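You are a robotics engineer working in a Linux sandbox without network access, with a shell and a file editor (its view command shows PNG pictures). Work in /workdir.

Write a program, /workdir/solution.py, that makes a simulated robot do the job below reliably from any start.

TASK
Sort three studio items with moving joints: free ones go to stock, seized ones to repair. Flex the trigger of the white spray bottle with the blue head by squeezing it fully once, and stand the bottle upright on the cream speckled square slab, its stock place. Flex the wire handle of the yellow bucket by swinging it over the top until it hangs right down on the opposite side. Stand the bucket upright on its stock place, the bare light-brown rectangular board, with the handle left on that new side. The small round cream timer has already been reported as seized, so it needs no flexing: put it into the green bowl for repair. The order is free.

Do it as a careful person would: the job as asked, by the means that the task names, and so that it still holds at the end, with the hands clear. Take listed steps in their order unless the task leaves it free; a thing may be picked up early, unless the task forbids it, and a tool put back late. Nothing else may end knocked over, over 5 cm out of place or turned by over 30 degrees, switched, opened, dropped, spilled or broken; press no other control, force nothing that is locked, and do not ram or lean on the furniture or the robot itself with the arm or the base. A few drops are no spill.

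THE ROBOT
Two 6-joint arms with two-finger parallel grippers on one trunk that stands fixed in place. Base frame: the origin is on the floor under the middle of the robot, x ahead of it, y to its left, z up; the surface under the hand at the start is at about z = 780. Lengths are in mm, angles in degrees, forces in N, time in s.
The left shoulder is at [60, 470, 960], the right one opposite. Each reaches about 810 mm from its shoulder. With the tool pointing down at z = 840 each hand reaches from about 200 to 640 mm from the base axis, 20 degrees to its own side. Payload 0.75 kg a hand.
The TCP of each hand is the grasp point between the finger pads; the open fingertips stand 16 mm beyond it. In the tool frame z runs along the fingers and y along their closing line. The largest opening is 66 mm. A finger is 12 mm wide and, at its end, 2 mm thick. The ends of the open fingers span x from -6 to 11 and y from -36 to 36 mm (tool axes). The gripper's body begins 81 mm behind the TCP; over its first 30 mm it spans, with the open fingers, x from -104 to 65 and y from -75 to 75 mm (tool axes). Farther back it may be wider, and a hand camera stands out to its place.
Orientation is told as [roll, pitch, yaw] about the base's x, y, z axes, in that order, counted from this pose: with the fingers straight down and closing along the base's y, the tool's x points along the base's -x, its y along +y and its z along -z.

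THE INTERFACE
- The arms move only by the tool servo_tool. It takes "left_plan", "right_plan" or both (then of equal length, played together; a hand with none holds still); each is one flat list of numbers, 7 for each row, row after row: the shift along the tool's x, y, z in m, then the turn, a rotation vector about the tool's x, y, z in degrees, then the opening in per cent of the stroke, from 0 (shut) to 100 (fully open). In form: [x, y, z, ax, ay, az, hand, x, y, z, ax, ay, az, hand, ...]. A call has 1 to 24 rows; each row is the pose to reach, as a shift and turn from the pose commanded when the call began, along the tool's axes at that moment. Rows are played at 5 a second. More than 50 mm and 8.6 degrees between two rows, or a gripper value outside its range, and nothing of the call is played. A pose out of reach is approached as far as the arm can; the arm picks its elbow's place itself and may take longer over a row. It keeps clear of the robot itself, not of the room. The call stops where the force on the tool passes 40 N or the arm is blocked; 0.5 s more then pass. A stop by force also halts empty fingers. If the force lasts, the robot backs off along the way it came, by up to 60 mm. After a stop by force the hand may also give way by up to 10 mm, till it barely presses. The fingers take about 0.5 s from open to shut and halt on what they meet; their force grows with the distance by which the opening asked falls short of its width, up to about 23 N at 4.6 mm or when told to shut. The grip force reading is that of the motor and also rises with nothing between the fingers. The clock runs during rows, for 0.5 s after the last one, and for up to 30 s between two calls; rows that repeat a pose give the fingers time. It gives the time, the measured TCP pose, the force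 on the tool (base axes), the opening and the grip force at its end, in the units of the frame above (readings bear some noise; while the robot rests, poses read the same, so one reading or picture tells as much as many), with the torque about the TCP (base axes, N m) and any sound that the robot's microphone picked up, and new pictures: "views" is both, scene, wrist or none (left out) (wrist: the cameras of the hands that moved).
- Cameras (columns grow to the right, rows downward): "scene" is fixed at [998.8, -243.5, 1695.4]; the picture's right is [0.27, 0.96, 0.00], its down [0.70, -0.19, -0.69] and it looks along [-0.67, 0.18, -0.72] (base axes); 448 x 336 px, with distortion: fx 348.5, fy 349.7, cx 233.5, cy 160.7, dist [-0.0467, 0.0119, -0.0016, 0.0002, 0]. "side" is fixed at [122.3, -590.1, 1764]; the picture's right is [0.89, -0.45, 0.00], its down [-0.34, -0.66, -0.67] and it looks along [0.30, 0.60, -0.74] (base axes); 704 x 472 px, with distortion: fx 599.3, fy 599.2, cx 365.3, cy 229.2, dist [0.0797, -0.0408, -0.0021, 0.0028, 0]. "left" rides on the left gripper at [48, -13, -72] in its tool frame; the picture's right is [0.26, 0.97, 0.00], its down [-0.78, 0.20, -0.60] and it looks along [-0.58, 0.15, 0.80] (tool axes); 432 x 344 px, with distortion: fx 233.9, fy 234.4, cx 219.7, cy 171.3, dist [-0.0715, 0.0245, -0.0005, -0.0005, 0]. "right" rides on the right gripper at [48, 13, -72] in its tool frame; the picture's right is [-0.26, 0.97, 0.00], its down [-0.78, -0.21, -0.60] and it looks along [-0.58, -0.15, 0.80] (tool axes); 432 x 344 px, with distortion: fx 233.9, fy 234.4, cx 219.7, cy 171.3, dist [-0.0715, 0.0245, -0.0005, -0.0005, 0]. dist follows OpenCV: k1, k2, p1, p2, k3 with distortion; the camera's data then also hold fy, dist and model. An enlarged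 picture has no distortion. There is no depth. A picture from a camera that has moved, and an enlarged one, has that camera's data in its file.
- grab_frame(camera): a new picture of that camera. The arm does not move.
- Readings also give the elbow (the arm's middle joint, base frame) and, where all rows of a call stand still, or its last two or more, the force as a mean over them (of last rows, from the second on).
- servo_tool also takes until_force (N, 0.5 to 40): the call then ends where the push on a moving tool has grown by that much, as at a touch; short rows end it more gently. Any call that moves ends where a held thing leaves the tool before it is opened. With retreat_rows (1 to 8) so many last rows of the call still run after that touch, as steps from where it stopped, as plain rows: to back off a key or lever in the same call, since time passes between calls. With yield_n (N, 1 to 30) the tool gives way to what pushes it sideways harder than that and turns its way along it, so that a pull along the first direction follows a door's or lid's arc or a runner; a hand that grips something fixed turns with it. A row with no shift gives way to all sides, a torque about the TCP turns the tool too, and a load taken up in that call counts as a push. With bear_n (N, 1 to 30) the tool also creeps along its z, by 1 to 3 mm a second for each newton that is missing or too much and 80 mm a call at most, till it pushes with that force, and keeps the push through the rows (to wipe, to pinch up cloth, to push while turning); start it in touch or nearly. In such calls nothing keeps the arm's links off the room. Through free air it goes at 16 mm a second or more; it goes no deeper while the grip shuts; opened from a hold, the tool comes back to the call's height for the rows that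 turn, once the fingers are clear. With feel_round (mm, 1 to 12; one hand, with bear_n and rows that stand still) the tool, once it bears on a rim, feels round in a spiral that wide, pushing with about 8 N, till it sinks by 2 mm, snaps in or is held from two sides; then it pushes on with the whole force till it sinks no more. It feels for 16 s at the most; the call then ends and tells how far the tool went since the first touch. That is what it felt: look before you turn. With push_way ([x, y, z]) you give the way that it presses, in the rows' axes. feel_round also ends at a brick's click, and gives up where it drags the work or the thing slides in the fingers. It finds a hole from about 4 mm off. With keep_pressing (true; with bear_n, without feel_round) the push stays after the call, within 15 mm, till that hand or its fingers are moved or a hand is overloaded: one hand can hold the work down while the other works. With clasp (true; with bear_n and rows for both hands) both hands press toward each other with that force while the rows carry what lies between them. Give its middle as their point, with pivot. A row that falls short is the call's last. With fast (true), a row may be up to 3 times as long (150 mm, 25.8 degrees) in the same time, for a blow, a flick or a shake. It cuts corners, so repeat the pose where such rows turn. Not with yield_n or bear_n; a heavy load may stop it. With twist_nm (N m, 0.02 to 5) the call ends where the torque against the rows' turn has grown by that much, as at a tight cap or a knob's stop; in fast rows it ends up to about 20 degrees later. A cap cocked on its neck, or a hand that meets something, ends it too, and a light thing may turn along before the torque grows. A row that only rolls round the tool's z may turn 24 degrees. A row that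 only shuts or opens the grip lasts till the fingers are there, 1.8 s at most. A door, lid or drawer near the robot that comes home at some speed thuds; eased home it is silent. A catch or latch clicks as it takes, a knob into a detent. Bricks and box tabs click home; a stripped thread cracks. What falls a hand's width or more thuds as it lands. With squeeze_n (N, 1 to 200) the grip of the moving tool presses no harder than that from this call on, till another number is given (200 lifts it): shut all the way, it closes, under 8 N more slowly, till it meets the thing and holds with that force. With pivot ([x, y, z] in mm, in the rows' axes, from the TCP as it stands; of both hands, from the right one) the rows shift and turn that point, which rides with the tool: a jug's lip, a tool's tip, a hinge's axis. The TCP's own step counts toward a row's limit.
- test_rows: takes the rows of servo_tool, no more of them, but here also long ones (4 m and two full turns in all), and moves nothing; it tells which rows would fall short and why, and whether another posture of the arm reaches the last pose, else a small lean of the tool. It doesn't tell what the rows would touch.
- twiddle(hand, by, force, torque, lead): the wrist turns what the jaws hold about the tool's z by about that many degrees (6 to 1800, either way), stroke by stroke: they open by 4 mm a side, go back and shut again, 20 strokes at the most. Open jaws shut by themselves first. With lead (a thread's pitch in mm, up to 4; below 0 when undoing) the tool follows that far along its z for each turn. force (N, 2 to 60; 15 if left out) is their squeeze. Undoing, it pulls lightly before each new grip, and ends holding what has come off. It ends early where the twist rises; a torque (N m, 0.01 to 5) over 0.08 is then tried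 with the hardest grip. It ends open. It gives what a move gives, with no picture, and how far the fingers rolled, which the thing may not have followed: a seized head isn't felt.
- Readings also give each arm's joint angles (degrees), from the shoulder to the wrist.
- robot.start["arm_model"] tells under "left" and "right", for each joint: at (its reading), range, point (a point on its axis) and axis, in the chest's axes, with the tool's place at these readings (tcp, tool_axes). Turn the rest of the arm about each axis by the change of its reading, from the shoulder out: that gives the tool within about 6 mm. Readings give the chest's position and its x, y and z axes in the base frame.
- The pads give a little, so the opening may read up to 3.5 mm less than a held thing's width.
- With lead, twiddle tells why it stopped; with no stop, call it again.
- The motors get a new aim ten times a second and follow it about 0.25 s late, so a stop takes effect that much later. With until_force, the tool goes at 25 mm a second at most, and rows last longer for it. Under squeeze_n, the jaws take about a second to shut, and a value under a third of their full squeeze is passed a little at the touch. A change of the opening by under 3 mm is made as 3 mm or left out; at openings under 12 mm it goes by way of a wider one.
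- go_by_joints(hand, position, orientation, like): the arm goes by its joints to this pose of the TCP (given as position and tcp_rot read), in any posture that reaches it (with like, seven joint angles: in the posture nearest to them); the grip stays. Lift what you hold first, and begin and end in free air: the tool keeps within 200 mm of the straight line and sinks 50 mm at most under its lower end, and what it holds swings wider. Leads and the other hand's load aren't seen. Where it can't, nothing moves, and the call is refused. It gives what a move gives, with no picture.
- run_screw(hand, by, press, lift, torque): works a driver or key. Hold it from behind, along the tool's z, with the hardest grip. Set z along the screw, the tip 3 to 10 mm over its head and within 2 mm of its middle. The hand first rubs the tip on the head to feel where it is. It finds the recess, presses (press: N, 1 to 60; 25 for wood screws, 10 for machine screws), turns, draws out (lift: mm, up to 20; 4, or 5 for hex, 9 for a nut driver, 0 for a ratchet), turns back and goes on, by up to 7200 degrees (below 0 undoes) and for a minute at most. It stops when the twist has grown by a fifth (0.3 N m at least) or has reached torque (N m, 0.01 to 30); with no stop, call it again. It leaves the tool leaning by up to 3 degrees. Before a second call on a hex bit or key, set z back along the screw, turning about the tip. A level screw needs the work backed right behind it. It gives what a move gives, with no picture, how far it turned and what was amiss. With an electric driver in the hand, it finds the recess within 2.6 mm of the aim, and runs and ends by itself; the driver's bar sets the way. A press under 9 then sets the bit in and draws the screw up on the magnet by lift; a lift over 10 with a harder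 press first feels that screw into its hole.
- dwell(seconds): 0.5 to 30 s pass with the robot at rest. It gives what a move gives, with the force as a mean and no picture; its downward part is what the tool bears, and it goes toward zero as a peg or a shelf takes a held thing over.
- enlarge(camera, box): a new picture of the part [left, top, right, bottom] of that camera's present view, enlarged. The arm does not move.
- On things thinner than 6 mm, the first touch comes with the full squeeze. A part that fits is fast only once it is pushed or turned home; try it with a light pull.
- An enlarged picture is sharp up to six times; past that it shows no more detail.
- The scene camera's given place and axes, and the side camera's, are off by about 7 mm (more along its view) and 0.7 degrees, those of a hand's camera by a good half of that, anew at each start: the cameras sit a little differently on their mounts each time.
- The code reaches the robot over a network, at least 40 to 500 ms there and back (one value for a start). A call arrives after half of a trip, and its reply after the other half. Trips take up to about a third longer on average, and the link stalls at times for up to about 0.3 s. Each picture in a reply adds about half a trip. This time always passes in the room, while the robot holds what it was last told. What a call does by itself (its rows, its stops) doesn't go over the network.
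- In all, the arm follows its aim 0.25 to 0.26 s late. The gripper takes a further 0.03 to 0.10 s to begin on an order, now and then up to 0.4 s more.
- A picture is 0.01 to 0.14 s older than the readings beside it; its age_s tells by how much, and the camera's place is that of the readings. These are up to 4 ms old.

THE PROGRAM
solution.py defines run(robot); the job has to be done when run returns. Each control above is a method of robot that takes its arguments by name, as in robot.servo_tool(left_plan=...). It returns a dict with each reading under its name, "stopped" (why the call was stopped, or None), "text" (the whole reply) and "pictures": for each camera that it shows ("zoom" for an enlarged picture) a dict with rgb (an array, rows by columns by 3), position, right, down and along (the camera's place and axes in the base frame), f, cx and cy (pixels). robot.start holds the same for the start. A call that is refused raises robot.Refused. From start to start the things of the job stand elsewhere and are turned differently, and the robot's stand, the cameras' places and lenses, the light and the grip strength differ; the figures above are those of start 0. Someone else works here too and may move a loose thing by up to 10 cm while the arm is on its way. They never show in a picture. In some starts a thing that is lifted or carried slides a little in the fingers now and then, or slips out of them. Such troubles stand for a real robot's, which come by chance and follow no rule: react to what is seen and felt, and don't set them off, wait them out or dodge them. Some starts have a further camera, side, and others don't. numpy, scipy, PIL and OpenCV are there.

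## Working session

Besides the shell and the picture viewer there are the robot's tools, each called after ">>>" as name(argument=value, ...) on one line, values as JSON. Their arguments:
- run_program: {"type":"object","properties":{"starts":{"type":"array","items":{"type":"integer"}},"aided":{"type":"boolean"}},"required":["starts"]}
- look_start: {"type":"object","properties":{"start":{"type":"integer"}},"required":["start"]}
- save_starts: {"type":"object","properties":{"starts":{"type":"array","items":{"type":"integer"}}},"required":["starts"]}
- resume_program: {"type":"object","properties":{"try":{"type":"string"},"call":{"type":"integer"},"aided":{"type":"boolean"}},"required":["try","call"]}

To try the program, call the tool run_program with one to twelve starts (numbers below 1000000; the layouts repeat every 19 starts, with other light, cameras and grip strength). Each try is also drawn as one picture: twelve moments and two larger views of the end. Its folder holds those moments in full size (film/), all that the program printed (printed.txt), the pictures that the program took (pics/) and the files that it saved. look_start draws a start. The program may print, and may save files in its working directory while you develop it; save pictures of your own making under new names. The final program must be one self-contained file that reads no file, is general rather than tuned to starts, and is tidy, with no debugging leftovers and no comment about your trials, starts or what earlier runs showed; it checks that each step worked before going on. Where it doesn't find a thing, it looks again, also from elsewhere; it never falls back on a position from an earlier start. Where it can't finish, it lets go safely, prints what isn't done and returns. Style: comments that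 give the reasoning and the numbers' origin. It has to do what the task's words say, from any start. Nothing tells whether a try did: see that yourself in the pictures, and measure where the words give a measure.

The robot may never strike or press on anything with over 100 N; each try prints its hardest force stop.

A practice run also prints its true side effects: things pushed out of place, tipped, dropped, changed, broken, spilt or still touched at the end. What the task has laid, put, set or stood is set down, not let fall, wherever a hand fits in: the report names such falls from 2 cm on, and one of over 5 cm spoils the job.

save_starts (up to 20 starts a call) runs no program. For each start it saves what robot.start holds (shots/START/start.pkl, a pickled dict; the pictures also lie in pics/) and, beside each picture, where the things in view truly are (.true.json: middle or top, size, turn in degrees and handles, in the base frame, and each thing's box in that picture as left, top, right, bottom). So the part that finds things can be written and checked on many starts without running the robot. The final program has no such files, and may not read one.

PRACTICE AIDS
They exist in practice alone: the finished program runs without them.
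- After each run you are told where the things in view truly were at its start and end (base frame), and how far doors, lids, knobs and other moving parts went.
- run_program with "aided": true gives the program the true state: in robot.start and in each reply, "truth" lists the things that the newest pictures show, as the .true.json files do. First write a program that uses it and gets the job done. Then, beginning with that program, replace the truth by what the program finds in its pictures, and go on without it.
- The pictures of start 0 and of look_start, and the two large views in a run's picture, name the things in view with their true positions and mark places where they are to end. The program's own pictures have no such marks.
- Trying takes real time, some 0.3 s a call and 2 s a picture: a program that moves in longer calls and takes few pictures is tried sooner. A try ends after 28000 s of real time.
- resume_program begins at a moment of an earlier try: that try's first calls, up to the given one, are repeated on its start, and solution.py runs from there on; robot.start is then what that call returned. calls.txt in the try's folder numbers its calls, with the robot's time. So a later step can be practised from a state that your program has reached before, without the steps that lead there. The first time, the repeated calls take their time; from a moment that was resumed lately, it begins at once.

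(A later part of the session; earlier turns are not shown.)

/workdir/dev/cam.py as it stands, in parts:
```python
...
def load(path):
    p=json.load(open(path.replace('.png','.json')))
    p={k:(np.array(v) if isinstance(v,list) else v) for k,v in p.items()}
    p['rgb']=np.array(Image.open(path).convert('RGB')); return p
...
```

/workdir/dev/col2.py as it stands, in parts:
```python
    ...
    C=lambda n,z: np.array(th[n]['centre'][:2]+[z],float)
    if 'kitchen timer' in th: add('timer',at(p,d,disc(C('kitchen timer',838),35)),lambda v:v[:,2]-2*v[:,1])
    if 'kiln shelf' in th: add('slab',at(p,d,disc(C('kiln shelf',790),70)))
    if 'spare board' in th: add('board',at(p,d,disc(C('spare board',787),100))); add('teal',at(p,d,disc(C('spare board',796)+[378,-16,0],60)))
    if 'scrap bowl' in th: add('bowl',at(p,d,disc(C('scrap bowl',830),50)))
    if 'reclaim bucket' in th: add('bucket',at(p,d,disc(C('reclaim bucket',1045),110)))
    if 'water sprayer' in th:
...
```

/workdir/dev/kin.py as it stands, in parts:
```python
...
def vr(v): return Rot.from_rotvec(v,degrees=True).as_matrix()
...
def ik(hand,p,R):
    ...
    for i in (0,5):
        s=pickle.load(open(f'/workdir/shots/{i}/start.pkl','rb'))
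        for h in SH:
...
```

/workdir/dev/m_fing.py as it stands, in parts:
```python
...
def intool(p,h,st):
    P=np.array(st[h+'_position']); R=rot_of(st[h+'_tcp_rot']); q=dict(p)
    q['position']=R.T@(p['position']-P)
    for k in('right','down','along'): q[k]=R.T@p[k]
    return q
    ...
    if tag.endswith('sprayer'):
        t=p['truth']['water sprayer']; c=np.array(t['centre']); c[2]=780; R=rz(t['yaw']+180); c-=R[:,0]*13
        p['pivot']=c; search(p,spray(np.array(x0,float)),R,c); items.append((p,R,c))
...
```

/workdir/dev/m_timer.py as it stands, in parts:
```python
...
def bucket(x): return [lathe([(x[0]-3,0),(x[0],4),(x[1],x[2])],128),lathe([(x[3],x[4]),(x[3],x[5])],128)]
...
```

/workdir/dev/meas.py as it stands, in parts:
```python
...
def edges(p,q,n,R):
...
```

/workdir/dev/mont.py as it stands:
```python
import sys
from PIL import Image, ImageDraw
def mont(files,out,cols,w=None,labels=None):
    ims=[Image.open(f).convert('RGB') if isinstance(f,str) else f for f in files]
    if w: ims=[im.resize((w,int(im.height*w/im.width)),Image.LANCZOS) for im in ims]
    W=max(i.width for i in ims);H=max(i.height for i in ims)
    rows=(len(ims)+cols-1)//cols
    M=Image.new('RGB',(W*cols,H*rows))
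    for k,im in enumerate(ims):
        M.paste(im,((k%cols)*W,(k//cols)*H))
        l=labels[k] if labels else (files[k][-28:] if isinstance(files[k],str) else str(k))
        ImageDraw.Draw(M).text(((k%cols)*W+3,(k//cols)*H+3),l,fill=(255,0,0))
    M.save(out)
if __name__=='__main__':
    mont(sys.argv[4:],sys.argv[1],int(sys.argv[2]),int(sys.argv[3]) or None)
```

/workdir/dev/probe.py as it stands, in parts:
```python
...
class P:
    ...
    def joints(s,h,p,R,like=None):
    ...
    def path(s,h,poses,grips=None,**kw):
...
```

```bash
cd /workdir/dev; mkdir -p parts; cat > parts/10_geom.py <<'E'
import itertools

import cv2
import numpy as np
from scipy.spatial.transform import Rotation

# ----------------------------------------------------------------------------------------
# Geometry and kinematics (mm, degrees, base frame)
# ----------------------------------------------------------------------------------------

UP = np.array([0.0, 0.0, 1.0])
TOOL_DOWN = np.diag([-1.0, 1.0, -1.0])  # tool axes at roll = pitch = yaw = 0
TABLE_Z = 780.0

# From robot.start["arm_model"]: link lengths, the upper arm's built-in slant and the ranges
# of the six joints that move. The left arm's yaw and roll joints count the other way round.
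SHOULDER = {"left": np.array([60.0, 470.0, 960.0]), "right": np.array([60.0, -470.0, 960.0])}
SENSE = {"left": -1.0, "right": 1.0}
UPPER_ARM, FOREARM, WRIST_TO_TCP, SLANT = 305.9, 300.0, 199.8, 11.25
JOINT_MIN = np.array([-175.0, -104.0, 2.0, -175.0, -105.0, -175.0])
JOINT_MAX = np.array([175.0, 70.0, 178.0, 175.0, 126.0, 175.0])


def vec(*values):
    return np.array(values, float)


def norm(v):
    return float(np.linalg.norm(v))


def wrap(angle):
    return (angle + 180.0) % 360.0 - 180.0


def heading(v):
    return float(np.degrees(np.arctan2(v[1], v[0])))


def rot_y(angle):
    c, s = np.cos(np.radians(angle)), np.sin(np.radians(angle))
    return np.array([[c, 0, s], [0, 1, 0], [-s, 0, c]])


def rot_z(angle):
    c, s = np.cos(np.radians(angle)), np.sin(np.radians(angle))
    return np.array([[c, -s, 0], [s, c, 0], [0, 0, 1]])


def turn(rotvec):
    return cv2.Rodrigues(np.radians(np.asarray(rotvec, float)))[0]


def rotvec_of(rot):
    return Rotation.from_matrix(rot).as_rotvec(degrees=True)


def aim(azimuth, dip, roll=0.0):
    """Tool axes with the fingers pointing along `azimuth`, `dip` below the level. With no
    roll the fingers close sideways and the hand camera is underneath."""
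    return rot_z(azimuth) @ rot_y(dip - 90.0) @ TOOL_DOWN @ rot_z(roll)


def forward(hand, q):
    """TCP, tool axes, elbow and wrist for six joint angles."""
    s = SENSE[hand]
    yaw = rot_z(s * q[0])
    elbow = SHOULDER[hand] + (yaw @ rot_y(q[1] + SLANT))[:, 2] * UPPER_ARM
    fore = yaw @ rot_y(q[1] + q[2])
    wrist = elbow + fore[:, 2] * FOREARM
    rot = fore @ rot_z(s * q[3]) @ rot_y(q[4]) @ rot_z(s * q[5])
    return wrist + rot[:, 2] * WRIST_TO_TCP, rot, elbow, wrist


def inverse(hand, pos, rot, spare=0.0):
    """The elbow-up joint angles (two wrist postures at most) that reach a pose, with
    `spare` degrees left to every joint's stop and to the straight elbow."""
    s = SENSE[hand]
    w = pos - rot[:, 2] * WRIST_TO_TCP - SHOULDER[hand]
    cos_bend = (w @ w - UPPER_ARM**2 - FOREARM**2) / (2 * UPPER_ARM * FOREARM)
    if abs(cos_bend) >= np.cos(np.radians(3 * spare)):
        return []
    bend = np.arccos(cos_bend)
    lean = np.arctan2(np.hypot(w[0], w[1]), w[2]) - np.arctan2(
        FOREARM * np.sin(bend), UPPER_ARM + FOREARM * cos_bend)
    lean, bend = np.degrees([lean, bend])
    m = (rot_z(heading(w)) @ rot_y(lean + bend)).T @ rot
    found = []
    for k in (1.0, -1.0):
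        roll, pitch, spin = np.degrees([np.arctan2(k * m[1, 2], k * m[0, 2]),
                                        k * np.arccos(np.clip(m[2, 2], -1, 1)),
                                        np.arctan2(k * m[2, 1], -k * m[2, 0])])
        q = vec(s * heading(w), lean - SLANT, bend + SLANT, s * roll, pitch, s * spin)
        if np.all(q >= JOINT_MIN + spare) and np.all(q <= JOINT_MAX - spare):
            found.append(q)
    return found


E
cat > parts/20_shapes.py <<'E'
# ----------------------------------------------------------------------------------------
# Shapes of the things, measured by fitting outlines to enlarged pictures. Each has its
# origin under its middle; the bottle's nozzle and the handle's swing are along its x.
# ----------------------------------------------------------------------------------------


def lathe(*profile, sides=48):
    """Corners of a turned body, from (radius, height) pairs."""
    a = np.arange(sides) * 2 * np.pi / sides
    return np.concatenate([np.stack([r * np.cos(a), r * np.sin(a), 0 * a + z], 1)
                           for r, z in profile])


def block(low, high, bevel):
    """Corners of a box with rounded edges."""
    ways = np.array([d for d in itertools.product((-1.0, 0.0, 1.0), repeat=3) if any(d)])
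    ways /= np.linalg.norm(ways, axis=1)[:, None]
    corners = np.array(list(itertools.product(*zip(vec(*low) + bevel, vec(*high) - bevel))))
    return (corners[:, None] + bevel * ways).reshape(-1, 3)


def rod(start, end, radius):
    """Corners of a round rod that lies in the x-z plane."""
    d = vec(*end) - vec(*start)
    body = lathe((radius, 0), (radius, norm(d)), sides=16)
    return body @ rot_y(np.degrees(np.arctan2(d[0], d[2]))).T + start


def sheet(half_x, half_y, z):
    return np.array([(i * half_x, j * half_y, z) for i in (-1, 1) for j in (-1, 1)], float)


class Shape:
    """Convex parts, each with the name of its colour ("plain": any edge will do).
    grain: the step in mm at which it is searched for. period: the turn after which it looks
    the same (0 for round things). core: points that show the first part's colour."""

    def __init__(self, parts, grain, period=0, core=()):
        self.parts, self.grain, self.period = parts, grain, period
        self.core = np.array(core, float)


TIMER_RADIUS, TIMER_HEIGHT = 31.0, 59.5
TIMER = Shape([("cream", lathe((31, 46), (31, 51.7), (29.5, 54.7), (26, TIMER_HEIGHT))),
               ("plain", lathe((28, 0), (31, 3), (31, 48)))],
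              grain=5, core=lathe((0, 59), (18, 59), sides=6))

BOWL_RADIUS, BOWL_HEIGHT, BOWL_FLOOR = 65.0, 50.5, 9.0
BOWL = Shape([("green", lathe((30, 0), (50, 14), (58.8, 28), (64.6, BOWL_HEIGHT)))],
             grain=8, core=lathe((20, 45), (45, 45), sides=6))

SLAB_TOP, BOARD_TOP = 10.0, 7.0
SLAB = Shape([("cream", sheet(90, 90, SLAB_TOP))], grain=8, period=90,
             core=lathe((30, SLAB_TOP), (70, SLAB_TOP), sides=8))
BOARD = Shape([("brown", sheet(120, 140, BOARD_TOP))], grain=8, period=180,
              core=lathe((30, BOARD_TOP), (65, BOARD_TOP), (100, BOARD_TOP), sides=12))

TRIGGER_PIVOT, TRIGGER_STROKE = vec(38, 0, 186), 22.0
HEAD = [("blue", block((-27.4, -10.3, 183), (48.8, 10.3, 204), 3)),
        ("blue", block((-15.6, -9.6, 167.7), (11.7, 9.6, 187), 2)),
        ("blue", lathe((15.7, 153.5), (15.7, 167.7), sides=24))]
FLASK = [("plain", block((46, -7.8, 186.7), (59.8, 7.8, 202.3), 1.5)),
         ("plain", lathe((13.9, 130.5), (13.9, 155), sides=24)),
         ("plain", lathe((30, 0), (34, 5), (34, 94), (31, 102), (14.9, 130.5), sides=32))]
TRIGGER = [rod((37.7, 0, 186), (39.9, 0, 160.8), 4.85), rod((39.9, 0, 160.8), (49.9, 0, 138.5), 4.85)]
BOTTLE = Shape(HEAD + FLASK + [("plain", part) for part in TRIGGER], grain=4, period=360,
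               core=[(x, 0, 194) for x in (-18, 0, 20, 40)])

BUCKET_RADIUS, BUCKET_HEIGHT = 138.0, 265.0
HINGE_HEIGHT, HANDLE_RADIUS, HANDLE_STOP = 245.0, 146.3, 93.0
PAIL = [("yellow", lathe((101, 0), (104.3, 4), (132.7, 255), sides=96)),
        ("yellow", lathe((BUCKET_RADIUS, 258), (BUCKET_RADIUS, BUCKET_HEIGHT), sides=96))]
BUCKET = Shape(PAIL, grain=14, core=lathe((40, 250), (100, 250), sides=8))


def roller_at(swing):
    """Middle of the handle's white roller; swing is 0 straight up and positive toward +x."""
    return vec(0, 0, HINGE_HEIGHT) + rot_y(swing)[:, 2] * HANDLE_RADIUS


def bucket_with_handle(swing):
    barrel = lathe((6, -49), (8.6, -45), (10, -20), (10, 20), (8.6, 45), (6, 49), sides=20)
    roller = barrel[:, [0, 2, 1]] + roller_at(swing)
    return Shape([("white", roller)] + PAIL, grain=5, period=360,
                 core=[roller_at(swing) + vec(0, y, 0) for y in (-30, 0, 30)])


def finger_shape(gap):
    """The last 30 mm of both fingers, in the tool frame."""
    section = [(-1.2, 0, 16), (8.7, 0, 16), (8.7, 1.5, 16), (-1.2, 1.5, 16),
               (-6.3, 0, -14), (16.6, 0, -14), (16.6, 8.6, -14), (-6.3, 8.6, -14)]
    return Shape([("dark", (np.array(section) + vec(0, gap / 2, 0)) * vec(1, side, 1))
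                  for side in (-1, 1)], grain=1.5, core=[(4, s * (gap / 2 + 2), 5) for s in (-1, 1)])


E
cat > parts/30_vision.py <<'E'
# ----------------------------------------------------------------------------------------
# Vision: outlines of the shapes are laid over a picture and moved until they lie on edges
# ----------------------------------------------------------------------------------------


def ramp(x, low, high):
    return np.clip((x - low) / (high - low), 0.0, 1.0)


def sample(image, uv, outside=0.0):
    """The image at pixel places of any array shape."""
    flat = np.asarray(uv, np.float32).reshape(-1, 2)
    count = len(flat)
    flat = np.resize(flat, (count // 1024 + 1, 1024, 2))  # remap wants a 2-D map
    got = cv2.remap(image, flat, None, cv2.INTER_LINEAR, borderValue=(outside,) * 4)
    return got.reshape((-1,) + image.shape[2:])[:count].reshape(uv.shape[:-1] + image.shape[2:])


class View:
    """A picture without distortion, its camera, and how much each pixel is of each colour.
    Colours are logarithms of brightness, red/green and yellow/blue, counted from `tint`, the
    table's colour in that camera: this takes out exposure and colour cast."""

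    def __init__(self, pic, tint=None):
        self.f = vec(pic["f"], pic.get("fy", pic["f"]))
        self.c = vec(pic["cx"], pic["cy"])
        self.pos = vec(*pic["position"])
        axes = np.stack([pic["right"], pic["down"], pic["along"]], 1)
        self.rot = Rotation.from_matrix(axes).as_matrix()
        rgb = np.asarray(pic["rgb"], np.float32)
        self.size = vec(rgb.shape[1], rgb.shape[0])
        if "dist" in pic:
            k = np.array([[self.f[0], 0, self.c[0]], [0, self.f[1], self.c[1]], [0, 0, 1]])
            rgb = cv2.undistort(rgb, k, vec(*pic["dist"]))
        self.rgb = cv2.GaussianBlur(rgb, (0, 0), 0.8)
        r, g, b = np.moveaxis(self.rgb, 2, 0)
        # Hue counts for more than brightness in an edge: shadows change brightness only.
        self.shade = np.dstack([(r + g + b) / 3, 3 * (r - g), r + g - 2 * b])
        r, g, b = np.log(r + 4), np.log(g + 4), np.log(b + 4)
        self.logs = np.dstack([(r + g + b) / 3, r - g, (r + g) / 2 - b])
        self.tint = self.table_colour() if tint is None else tint
        self.maps = {}

    def table_colour(self):
        """The brighter half of what lies in the work area is mostly bare table."""
        grid = np.mgrid[280:700:10, -800:800:10, TABLE_Z:TABLE_Z + 1].reshape(3, -1).T
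        seen = sample(self.logs, self.project(grid))
        seen = seen[seen[:, 0] > 4.0]
        return np.median(seen[seen[:, 0] >= np.median(seen[:, 0])], axis=0)

    def colour(self, name):
        """About 1 on things of that colour and 0 elsewhere; the numbers are the things'
        measured colours, with room for shade and gloss."""
        if name not in self.maps:
            light, red, yellow = np.moveaxis(self.logs - self.tint, 2, 0)

            def near(red0, yellow0, red_room, yellow_room):
                off = np.hypot((red - red0) / red_room, (yellow - yellow0) / yellow_room)
                return ramp(off, 1.5, 0.75)

            def pale():
                return near(0, 0, 0.12, 0.17) * ramp(light, -1.0, -0.7)

            self.maps[name] = {
                "dark": lambda: ramp(light, -0.8, -1.05) * near(-0.06, -0.12, 0.17, 0.22),
                "yellow": lambda: ramp(yellow, 0.35, 0.7) * near(0.17, yellow, 0.25, 1),
                "green": lambda: ramp(red, -0.1, -0.2) * ramp(yellow - 0.7 * red, -0.04, 0.04),
                "blue": lambda: near(-0.3, -0.5, 0.11, 0.22) * ramp(light, -0.25, -0.55),
                "white": lambda: near(-0.06, -0.08, 0.2, 0.3) * ramp(light, -1.1, -0.8),
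                "pale": pale,
                # Shade deepens the table's own hue (yellow = 1.6 red); cream lies off that line.
                "cream": lambda: pale() * np.clip((yellow - 1.6 * red) / 0.035, -1, 2),
                "brown": lambda: pale() * np.clip(red / 0.06 - light / 0.3, -1, 3),
            }[name]().astype(np.float32)
        return self.maps[name]

    def pixels(self, local):
        """Pixel places of points given in the camera's frame."""
        return self.c + self.f * local[..., :2] / np.maximum(local[..., 2:], 5.0)

    def project(self, points):
        return self.pixels((points - self.pos) @ self.rot)

    def hidden(self, uv):
        """1 where the robot is in the way or the picture ends."""
        return sample(self.colour("dark"), uv, outside=1.0)


def outline(view, shape, rot, shift, count):
    """About `count` points on the shape's outline, for rot and shift from the shape's frame
    to the camera's: the points (shape's frame), their outward normals in the picture, and
    their colours. A part is covered by those listed before it and those of its own colour."""
    hulls = []
    for _, corners in shape.parts:
        uv = view.pixels(corners @ rot.T + shift)
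        order = cv2.convexHull(uv.astype(np.float32), returnPoints=False)[:, 0]
        side = np.roll(uv[order], -1, 0) - uv[order]
        length = np.linalg.norm(side, axis=1) + 1e-9
        hulls.append((corners[order], uv[order], side[:, ::-1] * (1, -1) / length[:, None], length))
    # Small parts are sampled as closely as their size calls for; far-flung ones more thinly.
    spacing = [np.sqrt(h[3].sum()) for h in hulls]
    points, normals, names = [], [], []
    for i, (corners, _, normal, length) in enumerate(hulls):
        name = shape.parts[i][0]
        n = int(count * spacing[i] / sum(spacing)) + 4
        ends = np.cumsum(length)
        at = (np.arange(n) + 0.5) * ends[-1] / n
        j = np.searchsorted(ends, at)
        left = ((ends[j] - at) / length[j])[:, None]
        found = corners[j] * left + corners[(j + 1) % len(corners)] * (1 - left)
        local = found @ rot.T + shift
        uv, keep = view.pixels(local), local[:, 2] > 20
        for k, (_, start, outward, _) in enumerate(hulls):
            if k < i or (k > i and shape.parts[k][0] == name):
                keep &= (uv @ outward.T - np.sum(start * outward, 1)).max(1) > 0.5
        points.append(found[keep])
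        normals.append(normal[j][keep])
        names += [name] * int(keep.sum())
    return np.concatenate(points), np.concatenate(normals), np.array(names, str)


def sweep(view, shape, rot, shift, moves, grain):
    """For each of `moves` (camera's frame), how well colour changes across the outline."""
    name = shape.parts[0][0]
    inner = view.colour("pale" if name in ("cream", "brown") else name)
    core = view.pixels(shape.core @ rot.T + shift + moves[:, None])
    clear = 1.0 if name == "dark" else 1.0 - view.hidden(core)
    filled = (sample(inner, core).sum(1) + 0.1) / (np.sum(clear + 0 * core[..., 0], 1) + 0.5)
    score = np.zeros(len(moves))
    worth = np.flatnonzero(filled > 0.3)
    if not len(worth):
        return score
    points, normals, names = outline(view, shape, rot, shift, 50 * len(shape.parts) ** 0.5)
    local = points @ rot.T + shift + moves[worth, None]
    uv = view.pixels(local)
    across = normals * np.maximum(1.2, 0.9 * grain * view.f[0] / local[..., 2:])
    total, count = 0.0, 0
    for name in set(names) - {"plain"}:
        inside, outside = (uv[:, names == name] + k * across[:, names == name] for k in (-1, 1))
        step = np.clip(sample(view.colour(name), inside) - sample(view.colour(name), outside), -0.3, 1)
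        hidden = 0.0 if name == "dark" else view.hidden(inside)
        total = total + np.sum(step * (1 - hidden) + 0.2 * hidden, 1)
        count += inside.shape[1]
    score[worth] = total / max(count, 1) * np.minimum(filled[worth] / 0.75, 1)
    return score


def edges_near(view, uv, normals, names, reach, margin):
    """Along each normal: the places of edges (pixels from the outline) and how likely each
    is the one sought, by its sharpness and by the colours `margin` pixels to either side."""
    at = np.arange(-reach, reach + 0.1, 0.5)
    line = uv[:, None] + at[None, :, None] * normals[:, None]
    along = normals[:, None, ::-1] * (1, -1)
    shade = sum(sample(view.shade, line + k * along) for k in (-1.2, 0, 1.2)) / 3
    slope = np.linalg.norm(shade[:, 2:] - shade[:, :-2], axis=-1)
    before, peak, after = slope[:, :-2], slope[:, 1:-1], slope[:, 2:]
    is_peak = (peak >= before) & (peak > after)
    place = at[2:-2] + is_peak * 0.25 * (before - after) / np.minimum(before + after - 2 * peak, -1e-6)
    weight = is_peak * peak**2 / (peak**2 + 9.0)
    for name in set(names):
        rows = names == name
        inside, outside = (line[rows, 2:-2] + k * margin * normals[rows, None] for k in (-1, 1))
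        if name == "plain":
            weight[rows] *= 0.5 * peak[rows] / (peak[rows] + 4.0)
        else:
            step = sample(view.colour(name), inside) - sample(view.colour(name), outside)
            weight[rows] *= np.clip(step, 0, 1)
        if name != "dark":  # an edge against the robot may be the robot's own
            weight[rows] *= (1 - view.hidden(inside)) * (1 - 0.7 * view.hidden(outside))
    return place, weight


def fit(view, shape, placed, start, mean, cov, grain):
    """Gauss-Newton fit of the outline to edges, from coarse to fine. placed(x) gives rot and
    shift into the camera's frame; mean and cov are what is known of x beforehand.
    Returns x, its covariance, and the share of the visible coloured outline that fits."""
    x, prior = np.array(start, float), np.linalg.inv(cov)
    rot, shift = placed(x)
    pixel = view.f[0] / max((shape.core.mean(0) @ rot.T + shift)[2], 40.0)  # per mm
    fine = max(0.8, 0.12 * shape.grain * pixel)
    margin = max(2.0, 0.3 * shape.grain * pixel)
    for blur in np.r_[np.geomspace(max(0.8 * grain * pixel, 2 * fine), fine, 7), fine, fine]:
        rot, shift = placed(x)
        points, normals, names = outline(view, shape, rot, shift, 150 * len(shape.parts) ** 0.5)
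        if len(points) < 10:
            return x, cov, 0.0
        uv = view.pixels(points @ rot.T + shift)
        place, weight = edges_near(view, uv, normals, names, 3 * blur + 1.5, margin)
        weight = weight * np.exp(-place**2 / (2 * blur**2))
        found = weight.sum(1)
        offset = (weight * place).sum(1) / (found + 1e-9)
        # Neighbouring points err together, so about four of them count as one measurement.
        trust = found / (found + 0.2) / (4 * blur**2)
        jac = np.empty((len(points), len(x)))
        for i, dx in enumerate(0.05 * np.eye(len(x))):
            rot, shift = placed(x + dx)
            jac[:, i] = np.sum((view.pixels(points @ rot.T + shift) - uv) * normals, 1) / 0.05
        info = jac.T @ (trust[:, None] * jac) + prior
        x = x + np.linalg.solve(info, 1.3 * jac.T @ (trust * offset) + 1.3 * prior @ (mean - x))
    coloured = names != "plain"
    clear = np.where(names == "dark", 1.0, 1 - view.hidden(uv - margin * normals))[coloured]
    good = np.minimum(found / 0.35, 1)[coloured]
    # The fewer points are in sight, the less they prove.
    return x, np.linalg.inv(info), float(good.sum() / (0.75 * clear.sum() + 0.25 * len(clear) + 1))


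def standing(view):
    """placed() for x = (x, y, z, yaw) of a thing that stands upright."""
    return lambda x: (view.rot.T @ rot_z(x[3]), view.rot.T @ (x[:3] - view.pos))


def search(view, shape, low, high, z, keep=3):
    """The best places (score, [x, y, z, yaw]) for a shape within a rectangle of the table."""
    grain = shape.grain
    turns = np.arange(0, shape.period, 20 if shape.period == 360 else 7.5) if shape.period else [0]
    tile = np.mgrid[-100:100:grain, -100:100:grain, 0:1].reshape(3, -1).T
    found = []
    for x, y in itertools.product(*(np.arange(a + 100, b + 100, 200) for a, b in zip(low, high))):
        for yaw in turns:
            score = sweep(view, shape, *standing(view)(vec(x, y, z, yaw)), tile @ view.rot, grain)
            best = int(np.argmax(score))
            found.append((score[best], vec(*(tile[best] + (x, y, z)), yaw)))
    chosen = []
    for score, pose in sorted(found, key=lambda item: -item[0]):
        if len(chosen) < keep and all(norm(pose[:2] - p[:2]) > 40 for _, p in chosen):
            chosen.append((score, pose))
    return chosen


E
cat > build.sh <<'E'
cat /workdir/dev/parts/*.py > /workdir/dev/core.py
E
sh build.sh
cat > dv.py <<'E'
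from core import *
import json,pickle,glob,time
from PIL import Image
from mont import mont
np.set_printoptions(precision=1,suppress=True,linewidth=170)
NAMES={'timer':'kitchen timer','bowl':'scrap bowl','slab':'kiln shelf','board':'spare board','bottle':'water sprayer','bucket':'reclaim bucket'}
SHAPES={'timer':TIMER,'bowl':BOWL,'slab':SLAB,'board':BOARD,'bottle':BOTTLE,'bucket':BUCKET}
def true_pose(name,th):
    t=th.get(NAMES[name])
    if t is None: return None
    c=vec(*t['centre'][:2],t['foot_top_z'][0]); yaw=t['yaw']
    if name=='bottle': yaw+=180; c-=rot_z(yaw)[:,0]*13
    if name in('board','bucket'): yaw+=90
    return vec(*c,wrap(yaw))
def start(i):
    s=pickle.load(open(f'/workdir/shots/{i}/start.pkl','rb')); th={}
    for f in glob.glob(f'/workdir/shots/{i}/pics/*.true.json'):
        for t in json.load(open(f))['things']: th[t['name']]=t
    return s,th
def loadpic(path):
    p=json.load(open(path.replace('.png','.json'))); p['rgb']=np.array(Image.open(path).convert('RGB')); return p
def overlay(view,items,scale=2,crop=None):
    im=cv2.resize(view.rgb.clip(0,255).astype(np.uint8),None,fx=scale,fy=scale,interpolation=cv2.INTER_CUBIC); allp=[]
    for shape,(rot,shift) in items:
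        pts,n,names=outline(view,shape,rot,shift,120*len(shape.parts)**.5); uv=view.pixels(pts@rot.T+shift); allp.append(uv)
        for u in uv:
            if np.abs(u).max()<3000: cv2.circle(im,tuple(int(round(scale*(v+.5)-.5)) for v in u),1,(255,0,0),-1)
    im=Image.fromarray(im)
    if crop:
        uv=np.concatenate(allp); c=(uv.min(0)+uv.max(0))/2*scale; h=max(np.ptp(uv,axis=0).max()*scale*.7,40); im=im.crop(tuple(int(v) for v in(c[0]-h,c[1]-h,c[0]+h,c[1]+h))).resize((crop,crop))
    return im
E
cat > t_search.py <<'E'
from dv import *
import sys
names=sys.argv[1].split(','); starts=[int(a) for a in sys.argv[2:]] or range(19)
bad=[];lab=[]
for name in names:
  shape=SHAPES[name]; good=[]; wrong=[]; t0=time.time()
  for i in starts:
    s,th=start(i); T=true_pose(name,th)
    for cam in('scene','side'):
        if cam not in s['pictures']: continue
        v=View(s['pictures'][cam]); res=[]
        for sc,p in search(v,shape,(180,-700),(780,700),TABLE_Z):
            x,cov,sup=fit(v,shape,standing(v),p,p,np.diag([30,30,4,15.])**2,shape.grain)
            res.append((sc,sup,x))
        hit=[r for r in res if norm(r[2][:2]-T[:2])<40]; miss=[r for r in res if norm(r[2][:2]-T[:2])>=40]
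        h=max(hit,key=lambda r:r[1]) if hit else (0,0,T*0); m=max(miss,key=lambda r:r[1]) if miss else (0,0,T)
        dy=(h[2][3]-T[3]+shape.period/2)%shape.period-shape.period/2 if shape.period else 0
        good.append((h[0],h[1],norm(h[2][:2]-T[:2]) if hit else 0,abs(dy) if hit else 0)); wrong.append(m[:2])
        if h[1]<m[1]+.1 or h[1]<.45 or abs(dy)>10:
            print('  ',name,i,cam,'hit %.2f %.2f dyaw %.0f'%(h[0],h[1],dy),'miss %.2f %.2f'%m[:2],m[2])
            bad.append(overlay(v,[(shape,standing(v)(h[2] if hit else T))],3,220)); bad.append(overlay(v,[(shape,standing(v)(m[2]))],3,220)); lab+=[f'{name} {i} {cam}','miss']
  np.set_printoptions(precision=2); print(name,'good',*np.percentile(good,[0,10,50,100],axis=0).T,'wrong',*np.percentile(wrong,[50,90,100],axis=0).T,'t %.1f'%((time.time()-t0)/len(good)))
if bad: mont(bad[:40],'m.png',8,labels=lab)
E
python3 t_search.py timer,bowl,slab,board,bottle,bucket
```

```text
   timer 3 scene hit 0.50 0.56 dyaw 0 miss 0.49 0.56 [592.  223.6 780.1  -1.1]
   timer 9 scene hit 0.93 0.71 dyaw 0 miss 0.62 0.80 [484.6  44.  779.4  -1.9]
   timer 15 scene hit 0.54 0.31 dyaw 0 miss 0.52 0.56 [558.6 336.9 780.2  -0.7]
   timer 18 scene hit 0.96 0.75 dyaw 0 miss 0.47 0.67 [434.4  64.1 779.9   2.3]
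timer good [0.5  0.87 0.97 1.  ] [0.31 0.65 0.78 0.98] [ 1.38  5.15 11.37 30.  ] [0. 0. 0. 0.] wrong [0.49 0.57 0.62] [0.51 0.61 0.8 ] t 0.2
bowl good [0.18 0.78 0.88 1.  ] [0.54 0.76 0.89 1.  ] [ 0.37  3.82 12.82 23.52] [0. 0. 0. 0.] wrong [0.02 0.08 0.13] [0.05 0.08 0.14] t 0.0
slab good [0.5  0.72 0.85 0.98] [0.58 0.78 0.91 0.99] [ 2.74  5.33 11.58 32.25] [0.   0.05 0.32 2.04] wrong [0.35 0.43 0.46] [0.39 0.44 0.45] t 0.8
   board 0 scene hit 0.39 0.37 dyaw -0 miss 0.43 0.32 [ 506.83 -511.43  779.69  164.61]
   board 2 scene hit 0.45 0.47 dyaw 1 miss 0.40 0.42 [300.66 269.17 779.01   0.4 ]
   board 3 scene hit 0.52 0.65 dyaw -1 miss 0.55 0.55 [318.12  10.51 784.39  -0.86]
   board 3 side hit 0.00 0.00 dyaw 0 miss 0.46 0.37 [308.4  139.76 780.1    0.82]
   board 4 scene hit 0.48 0.52 dyaw 0 miss 0.53 0.48 [ 521.55 -406.21  780.8    44.04]
   board 4 side hit 0.00 0.00 dyaw 0 miss 0.38 0.34 [ 323.2  -517.17  779.8    90.89]
   board 5 scene hit 0.44 0.48 dyaw 0 miss 0.48 0.45 [ 676.18 -580.82  779.56   90.41]
   board 5 side hit 0.00 0.00 dyaw 0 miss 0.35 0.26 [ 476.7  -508.35  780.62  102.3 ]
   board 6 side hit 0.47 0.40 dyaw -88 miss 0.48 0.40 [ 423.52 -401.94  780.9   138.19]
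   board 7 scene hit 0.00 0.00 dyaw 0 miss 0.47 0.51 [ 716.17 -600.45  779.47    4.16]
   board 7 side hit 0.45 0.41 dyaw -90 miss 0.42 0.41 [645.8  220.71 779.63  97.91]
   board 8 scene hit 0.40 0.42 dyaw 90 miss 0.42 0.35 [299.73 267.97 777.6    0.36]
   board 9 side hit 0.00 0.00 dyaw 0 miss 0.43 0.38 [320.89 312.48 781.03   0.18]
   board 10 scene hit 0.50 0.53 dyaw -90 miss 0.47 0.39 [ 664.49 -257.84  780.01   93.78]
   board 10 side hit 0.00 0.00 dyaw 0 miss 0.47 0.47 [ 315.31 -432.6   780.3     0.04]
   board 11 scene hit 0.47 0.52 dyaw -90 miss 0.62 0.63 [311.38  58.04 787.12   0.51]
   board 11 side hit 0.00 0.00 dyaw 0 miss 0.40 0.42 [449.37 431.67 781.37  70.04]
   board 12 scene hit 0.43 0.45 dyaw 1 miss 0.38 0.45 [ 249.25 -389.49  780.18   17.  ]
   board 13 scene hit 0.39 0.45 dyaw 90 miss 0.42 0.52 [ 337.34 -250.81  778.54    1.8 ]
   board 13 side hit 0.00 0.00 dyaw 0 miss 0.40 0.30 [ 333.71 -410.57  780.28   57.83]
   board 14 scene hit 0.48 0.48 dyaw -0 miss 0.42 0.40 [ 743.69 -504.49  779.09   90.  ]
   board 15 scene hit 0.00 0.00 dyaw 0 miss 0.44 0.56 [ 638.9  -661.93  779.56   -0.53]
   board 15 side hit 0.00 0.00 dyaw 0 miss 0.39 0.37 [320.65  46.05 780.27  89.68]
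   board 16 scene hit 0.00 0.00 dyaw 0 miss 0.43 0.39 [ 680.08 -444.32  779.62   93.9 ]
   board 16 side hit 0.00 0.00 dyaw 0 miss 0.49 0.47 [411.43 237.54 780.16  89.71]
   board 17 side hit 0.00 0.00 dyaw 0 miss 0.49 0.54 [285.57  11.33 785.18   0.32]
   board 18 scene hit 0.38 0.37 dyaw 0 miss 0.36 0.32 [309.47 236.59 780.94  91.15]
   board 18 side hit 0.64 0.57 dyaw 0 miss 0.54 0.51 [ 323.46 -111.56  782.88    0.01]
board good [0.   0.   0.42 0.64] [0.   0.   0.45 0.75] [ 0.    0.    7.12 37.63] [ 0.    0.    0.13 89.95] wrong [0.44 0.52 0.62] [0.42 0.55 0.63] t 1.8
   bottle 9 scene hit 0.52 0.79 dyaw 172 miss 0.41 0.73 [643.03 180.96 779.85  -6.16]
   bottle 9 side hit 0.00 0.00 dyaw -90 miss 0.48 0.48 [ 720.32 -152.53  779.94   81.38]
bottle good [0.   0.38 0.55 0.68] [0.   0.78 0.93 1.05] [ 0.    3.31 11.74 23.12] [  0.     0.13   0.42 171.82] wrong [0.26 0.43 0.48] [0.38 0.62 0.73] t 0.4
bucket good [0.17 0.2  0.83 0.98] [0.56 0.64 0.82 0.97] [ 0.82  2.12  9.53 24.18] [0. 0. 0. 0.] wrong [0.19 0.28 0.31] [0.12 0.19 0.29] t 0.0
```

```bash
cd /workdir/dev; cat > v_board.py <<'E'
from dv import *
ims=[];lab=[]
for i,cam in ((0,'scene'),(3,'side'),(4,'side'),(7,'scene'),(8,'scene'),(15,'scene'),(16,'scene'),(11,'scene')):
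    s,th=start(i); T=true_pose('board',th); v=View(s['pictures'][cam])
    g=np.stack(np.meshgrid(np.arange(200,-200,-1.8),np.arange(220,-220,-1.8),indexing='ij'),-1); X=np.dstack([g,0*g[...,0]+7])+T[:3]; uv=v.project(X)
    d=sample(v.logs,uv)-v.tint
    ims+= [Image.fromarray(sample(v.rgb,uv).clip(0,255).astype(np.uint8)),Image.fromarray((128+d[...,0]*250).clip(0,255).astype(np.uint8)),Image.fromarray((128+d[...,1]*1500).clip(0,255).astype(np.uint8)),Image.fromarray((128-(d[...,2]-1.6*d[...,1])*2000).clip(0,255).astype(np.uint8))]; lab+=[f'{i} {cam}','L','a','-cream']
mont(ims,'m.png',8,labels=lab)
E
python3 v_board.py
```

```text
(no output)
```

View /workdir/dev/m.png

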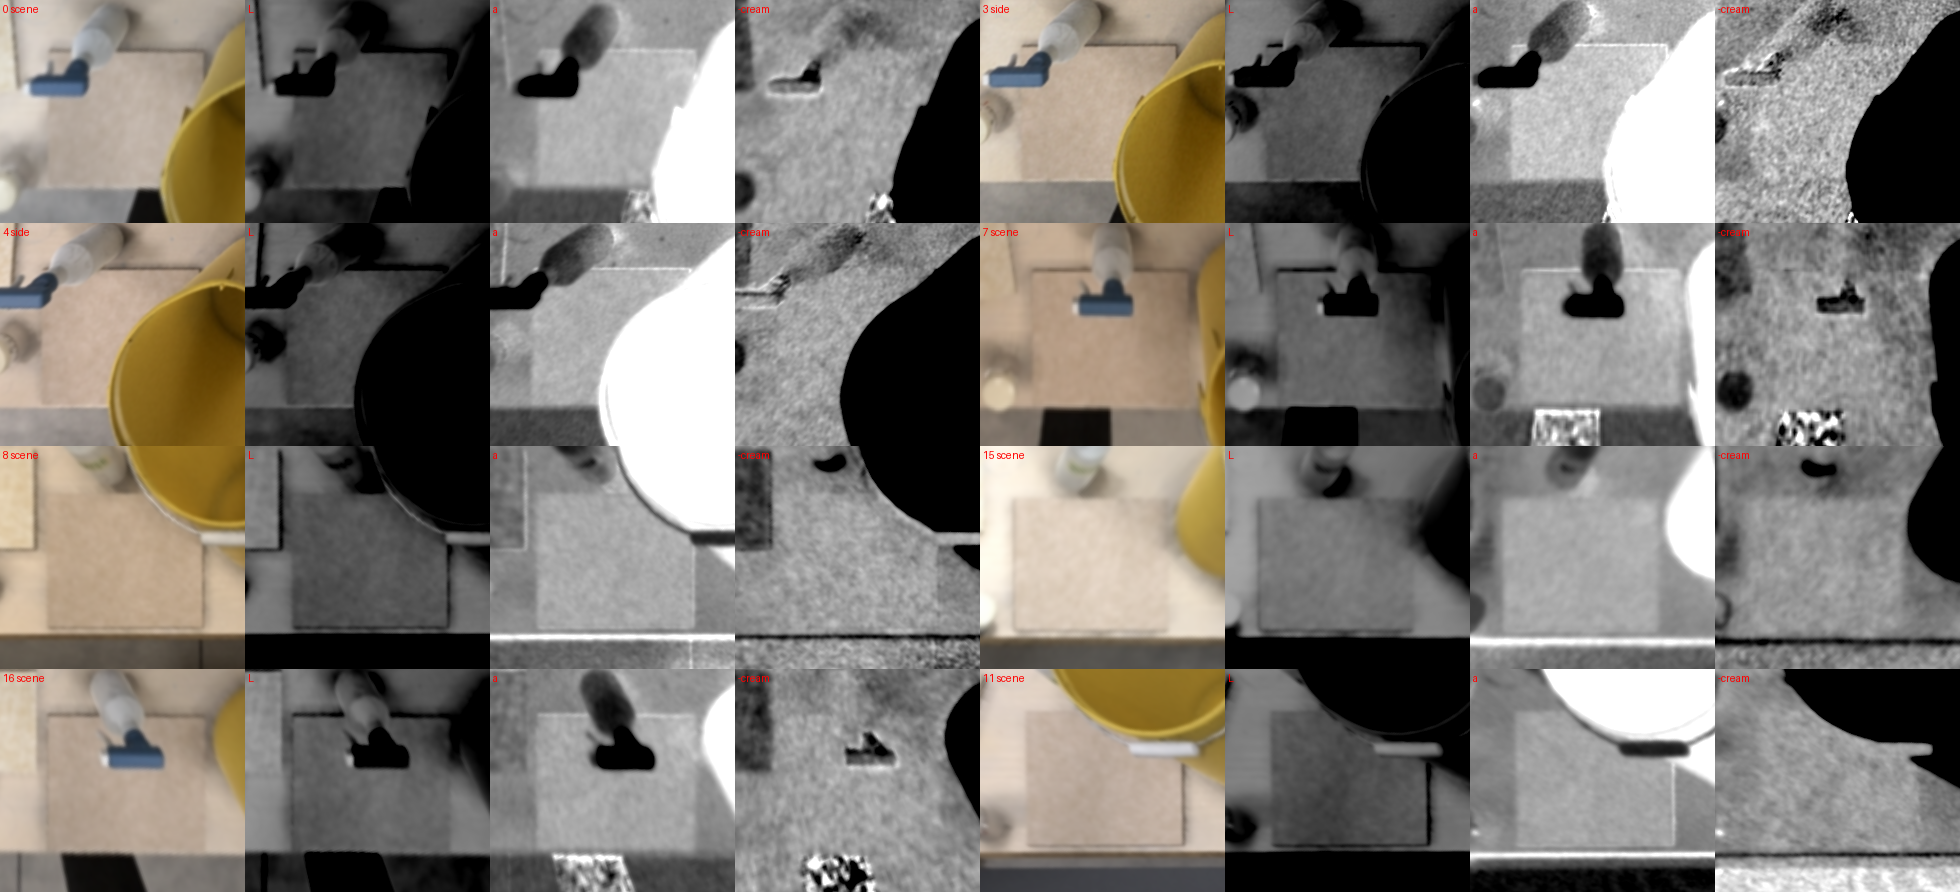

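```bash
cd /workdir/dev; cat > lda.py <<'E'
from dv import *
np.set_printoptions(precision=3)
for name,half,z in (('board',(120,140),7),('slab',(90,90),10)):
    A=[];B=[]
    for i in range(19):
      for cam in('scene','side'):
        s,th=start(i); T=true_pose(name,th); v=View(s['pictures'][cam])
        lg=cv2.GaussianBlur(v.logs,(0,0),.8)
        g=np.random.RandomState(i).uniform(-1,1,(3000,2))*(vec(*half)+120); e=(np.abs(g)-half).max(1)
        X=np.c_[g,np.full(len(g),z)]@rot_z(T[3]).T+T[:3]; uv=v.project(X); d=sample(lg,uv)-v.tint
        ok=(sample(cv2.erode(v.colour('pale'),np.ones((7,7))),uv)>.95)&(X[:,0]>true_pose('board',th)[0]-110)
        o=true_pose('slab' if name=='board' else 'board',th); far=(np.abs((X-o[:3])@rot_z(o[3]))[:,:2]-((110,110) if name=='board' else (140,160))).max(1)>0
        A.append(d[ok&(e<-25)]); B.append(d[ok&(e>25)&far])
    a,b=np.concatenate(A),np.concatenate(B); w=np.linalg.solve(np.cov(a.T)+np.cov(b.T),a.mean(0)-b.mean(0)); w/=w@(a.mean(0)-b.mean(0))
    print(name,w,'in',(a@w).mean(),(a@w).std(),'out',(b@w).mean(),(b@w).std())
    print(np.percentile([np.median(x@w) for x in A if len(x)],[0,10,50,90,100]),np.percentile([np.median(x@w) for x in B],[0,10,50,90,100]))
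E
python3 lda.py
```

```text
board [ 0.923 47.927 -8.954] in 1.0964823892658548 0.3953279322417998 out 0.09648113463207868 0.6337441111854806
[0.744 0.796 0.996 1.658 2.233] [-0.069 -0.024  0.128  0.479  1.454]
slab [  0.228 -42.324  26.152] in 0.8597040298780732 0.27305796626973095 out -0.14029735978783642 0.44975320352205317
[0.575 0.701 0.833 1.123 1.667] [-0.349 -0.253 -0.131 -0.035  0.073]
```

```bash
cd /workdir/dev; python3 - <<'E'
f='parts/30_vision.py'; s=open(f).read()
s=s.replace('''                "brown": lambda: pale() * np.clip(red / 0.06 - light / 0.3, -1, 3),''','''                "brown": lambda: pale() * np.clip(48 * red - 9 * yellow + 0.9 * light, -1, 4),''')
s=s.replace('''    def hidden(self, uv):
        """1 where the robot is in the way or the picture ends."""
        return sample(self.colour("dark"), uv, outside=1.0)
''','''    def hidden(self, uv, name):
        """1 where a thing of this colour can't be judged: the picture ends, or the robot is in
        the way, or, for the flat board, the bucket."""
        if name == "dark":
            return np.zeros(uv.shape[:-1])
        covered = sample(self.colour("dark"), uv, outside=1.0)
        if name == "brown":
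            covered = np.maximum(covered, sample(self.colour("yellow"), uv))
        return covered
''')
s=s.replace('''    inner = view.colour("pale" if name in ("cream", "brown") else name)
    core = view.pixels(shape.core @ rot.T + shift + moves[:, None])
    clear = 1.0 if name == "dark" else 1.0 - view.hidden(core)
    filled = (sample(inner, core).sum(1) + 0.1) / (np.sum(clear + 0 * core[..., 0], 1) + 0.5)
''','''    core = view.pixels(shape.core @ rot.T + shift + moves[:, None])
    filled = ramp(sample(view.colour(name), core), 0.1, 0.6).sum(1)
    filled /= np.sum(1 - view.hidden(core, name), 1) + 0.5
''')
s=s.replace('hidden = 0.0 if name == "dark" else view.hidden(inside)','hidden = view.hidden(inside, name)')
s=s.replace('''        if name != "dark":  # an edge against the robot may be the robot's own
            weight[rows] *= (1 - view.hidden(inside)) * (1 - 0.7 * view.hidden(outside))
''','''        # An edge against something that may be in front could be that thing's own edge.
        weight[rows] *= (1 - view.hidden(inside, name)) * (1 - 0.7 * view.hidden(outside, name))
''')
s=s.replace('''clear = np.where(names == "dark", 1.0, 1 - view.hidden(uv - margin * normals))[coloured]''','''clear = 1 - view.hidden(uv - margin * normals, shape.parts[0][0])[coloured]''')
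s=s.replace('''                "pale": pale,\n''','')
open(f,'w').write(s)
E
sh build.sh; python3 t_search.py timer,slab,board
```

```text
   timer 3 scene hit 0.00 0.00 dyaw 0 miss 0.38 0.59 [500.8 343.  780.1   0.5]
   timer 9 scene hit 0.93 0.71 dyaw 0 miss 0.62 0.80 [484.6  44.  779.4  -1.9]
   timer 9 side hit 0.00 0.00 dyaw 0 miss 0.48 0.37 [576.4 294.7 780.5   1.7]
   timer 15 scene hit 0.00 0.00 dyaw 0 miss 0.52 0.56 [558.6 336.9 780.2  -0.7]
   timer 18 scene hit 0.96 0.75 dyaw 0 miss 0.47 0.67 [434.4  64.1 779.9   2.3]
timer good [0.   0.77 0.97 1.  ] [0.   0.65 0.77 0.98] [ 0.    2.25 10.5  30.  ] [0. 0. 0. 0.] wrong [0.49 0.57 0.62] [0.52 0.61 0.8 ] t 0.1
slab good [0.47 0.72 0.85 0.98] [0.58 0.78 0.91 0.99] [ 2.74  5.33 11.58 32.25] [0.   0.05 0.32 2.04] wrong [0.32 0.4  0.46] [0.38 0.44 0.46] t 0.2
   board 9 side hit 0.00 0.00 dyaw 0 miss 0.46 0.41 [ 396.93 -384.36  780.32  156.34]
   board 10 side hit 0.42 0.52 dyaw 0 miss 0.44 0.55 [ 350.52 -439.45  780.31    0.04]
   board 16 side hit 0.22 0.34 dyaw -90 miss 0.23 0.24 [410.11 120.38 779.97  88.72]
   board 18 scene hit 0.45 0.53 dyaw 4 miss 0.31 0.46 [ 662.58 -633.05  779.98    4.25]
board good [0.   0.47 0.62 0.77] [0.   0.53 0.76 0.91] [ 0.    4.23 13.36 32.79] [ 0.    0.04  0.39 89.73] wrong [0.37 0.44 0.48] [0.38 0.49 0.55] t 1.2
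```

```bash
cd /workdir; cat > solution.py <<'E'
import sys; sys.path.insert(0,'/workdir/dev')
from probe import *
import io,contextlib
def run(robot):
    s=P(robot); rec=[]; rs=np.random.RandomState(1)
    def mv(h,p,R,pic=False,hold=1):
        o=s.line(h,p,R,hold=hold,views='wrist' if pic else 'none'); rec.append((h,np.array(p,float),R,s.q(h),s.pose(h),s.o['time'],o if pic else None,np.array(s.o[h+'_wrist_force'])))
    with open('full.txt','w') as f, contextlib.redirect_stdout(f):
      try:
        th=dict(s.th); c=np.array(th['water sprayer']['centre'])+[0,-13,0]
        h='left'
        s.line(h,[400,250,1080],aim(-20,70))
        p0=np.array([c[0]-130,c[1]+20,990]); R0=aim(-8,25)
        s.joints(h,p0,R0)
        for d in ([0,0,0],[0,5,0],[0,10,0],[0,15,0],[0,25,0],[0,20,0],[0,15,0],[0,10,0],[0,0,0],[0,-15,0],[0,-15,-10],[0,-15,-20],[0,-15,-10],[0,-15,0],[0,-15,10],[0,-15,20],[0,0,0],[15,0,0],[30,0,0],[15,0,0],[0,0,0]):
            mv(h,p0+d,R0,True)
        for k in range(30):
            mv(h,p0+[-20,0,30]+rs.uniform(-25,25,3),vr(rs.uniform(-5,5,3))@R0)
        for k in range(4): mv(h,*s.cmd[h],hold=0)
        s.line(h,p0+[-40,60,120]); s.joints(h,[300,470,1160],aim(0,90))
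        for h,sg in (('left',1),('right',-1)):
            p=np.array([300,470*sg,1160.]); R=aim(0,90)
            for k in range(45):
                while True:
                    if k%3==0: pn=np.array([rs.uniform(220,620),sg*rs.uniform(250,650),rs.uniform(950,1200) if sg>0 else rs.uniform(1160,1300)]); Rn=aim(np.degrees(np.arctan2(pn[1]-470*sg,pn[0]-60))+rs.uniform(-20,20),rs.uniform(55,95))
                    else: pn=p+rs.uniform(-15,15,3); Rn=vr(rs.uniform(-3,3,3))@R
                    q=[q for q in ik(h,pn,Rn) if q[4]>20 and abs(q[3])<80 and q[2]>35]
                    if q: break
                p,R=pn,Rn; mv(h,p,R)
      finally: pickle.dump((rec,robot.start),open('rec.pkl','wb'))
E
```

```text
(no output)
```

>>> run_program(starts=[0,24], aided=true)

```text
start 0: the program ran to its end; ended at 230 s after 149 calls; force stops 0; side effects: none; picture: runs/005_start0/film.png
truly, at the start (base frame, mm): kitchen timer middle [304.0, 220.0, 797.0], turned 9.0 degrees; scrap bowl middle [324.0, 389.0, 806.0], turned 92.0 degrees; reclaim bucket handle middle [347.0, -240.0, 1018.0], turned to 93.0 degrees (shut 93.0, open -93.0); trigger of the water sprayer middle [570.0, 92.0, 939.0], turned to -0.0 degrees (shut 0.0, open 22.0); water sprayer middle [570.0, 63.0, 882.0], turned -90.0 degrees; kiln shelf middle [531.0, 311.0, 785.0], turned -85.0 degrees; reclaim bucket middle [480.0, -240.0, 912.0], turned -90.0 degrees; spare board middle [400.0, 20.0, 783.0], turned -90.0 degrees; dial middle [304.0, 220.0, 828.0], turned to 0.0 degrees (shut 0.0, open 355.0)
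truly, at the end (base frame, mm): kitchen timer middle [304.0, 220.0, 797.0], turned 9.0 degrees; scrap bowl middle [324.0, 389.0, 806.0], turned 92.0 degrees; reclaim bucket handle middle [347.0, -240.0, 1018.0], turned to 93.0 degrees (shut 93.0, open -93.0); trigger of the water sprayer middle [570.0, 92.0, 939.0], turned to -0.0 degrees (shut 0.0, open 22.0); water sprayer middle [570.0, 63.0, 882.0], turned -90.0 degrees; kiln shelf middle [531.0, 311.0, 785.0], turned -85.0 degrees; reclaim bucket middle [480.0, -240.0, 912.0], turned -90.0 degrees; spare board middle [400.0, 20.0, 783.0], turned -90.0 degrees; dial middle [304.0, 220.0, 828.0], turned to 0.0 degrees (shut 0.0, open 355.0)
truly, parts that move: reclaim bucket handle turns from 93 (shut) to -93 (open) degrees: 93 at the start, 93 to 93 on the way, 93 at the end; trigger of the water sprayer turns from 0 (shut) to 22 (open) degrees: -0 at the start, -0 to -0 on the way, -0 at the end; dial turns from 0 (shut) to 355 (open) degrees: 0 at the start, 0 to 0 on the way, 0 at the end; head of the banding wheel turns from 0 (shut) to 360 (open) degrees: -0 at the start, -0 to -0 on the way, -0 at the end

start 24: the program ran to its end; ended at 246 s after 149 calls; force stops 0; side effects: none; picture: runs/005_start24/film.png
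truly, at the start (base frame, mm): kitchen timer middle [313.0, 160.0, 797.0], turned 102.0 degrees; scrap bowl middle [373.0, 400.0, 806.0], turned 15.0 degrees; reclaim bucket handle middle [347.0, -290.0, 1018.0], turned to 93.0 degrees (shut 93.0, open -93.0); trigger of the water sprayer middle [570.0, 42.0, 939.0], turned to -0.0 degrees (shut 0.0, open 22.0); water sprayer middle [570.0, 13.0, 882.0], turned -90.0 degrees; kiln shelf middle [510.0, 220.0, 785.0], turned -90.0 degrees; reclaim bucket middle [480.0, -290.0, 912.0], turned -90.0 degrees; spare board middle [400.0, -30.0, 783.0], turned -90.0 degrees
truly, at the end (base frame, mm): kitchen timer middle [313.0, 160.0, 797.0], turned 102.0 degrees; scrap bowl middle [373.0, 400.0, 806.0], turned 15.0 degrees; reclaim bucket handle middle [347.0, -290.0, 1018.0], turned to 93.0 degrees (shut 93.0, open -93.0); trigger of the water sprayer middle [570.0, 42.0, 939.0], turned to -0.0 degrees (shut 0.0, open 22.0); water sprayer middle [570.0, 13.0, 882.0], turned -90.0 degrees; kiln shelf middle [510.0, 220.0, 785.0], turned -90.0 degrees; reclaim bucket middle [480.0, -290.0, 912.0], turned -90.0 degrees; spare board middle [400.0, -30.0, 783.0], turned -90.0 degrees; dial middle [313.0, 160.0, 828.0], turned to 0.0 degrees (shut 0.0, open 355.0); left table drawer middle [525.0, 590.0, 674.0], slid to 0.0 (shut 0.0, open 330.0)
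truly, parts that move: reclaim bucket handle turns from 93 (shut) to -93 (open) degrees: 93 at the start, 93 to 93 on the way, 93 at the end; trigger of the water sprayer turns from 0 (shut) to 22 (open) degrees: -0 at the start, -0 to -0 on the way, -0 at the end; dial turns from 0 (shut) to 355 (open) degrees: 0 at the start, 0 to 0 on the way, 0 at the end; left table drawer slides from 0 (shut) to 330 (open) mm: 0 at the start, 0 to 0 on the way, 0 at the end; head of the banding wheel turns from 0 (shut) to 360 (open) degrees: -0 at the start, -0 to -0 on the way, -0 at the end
```

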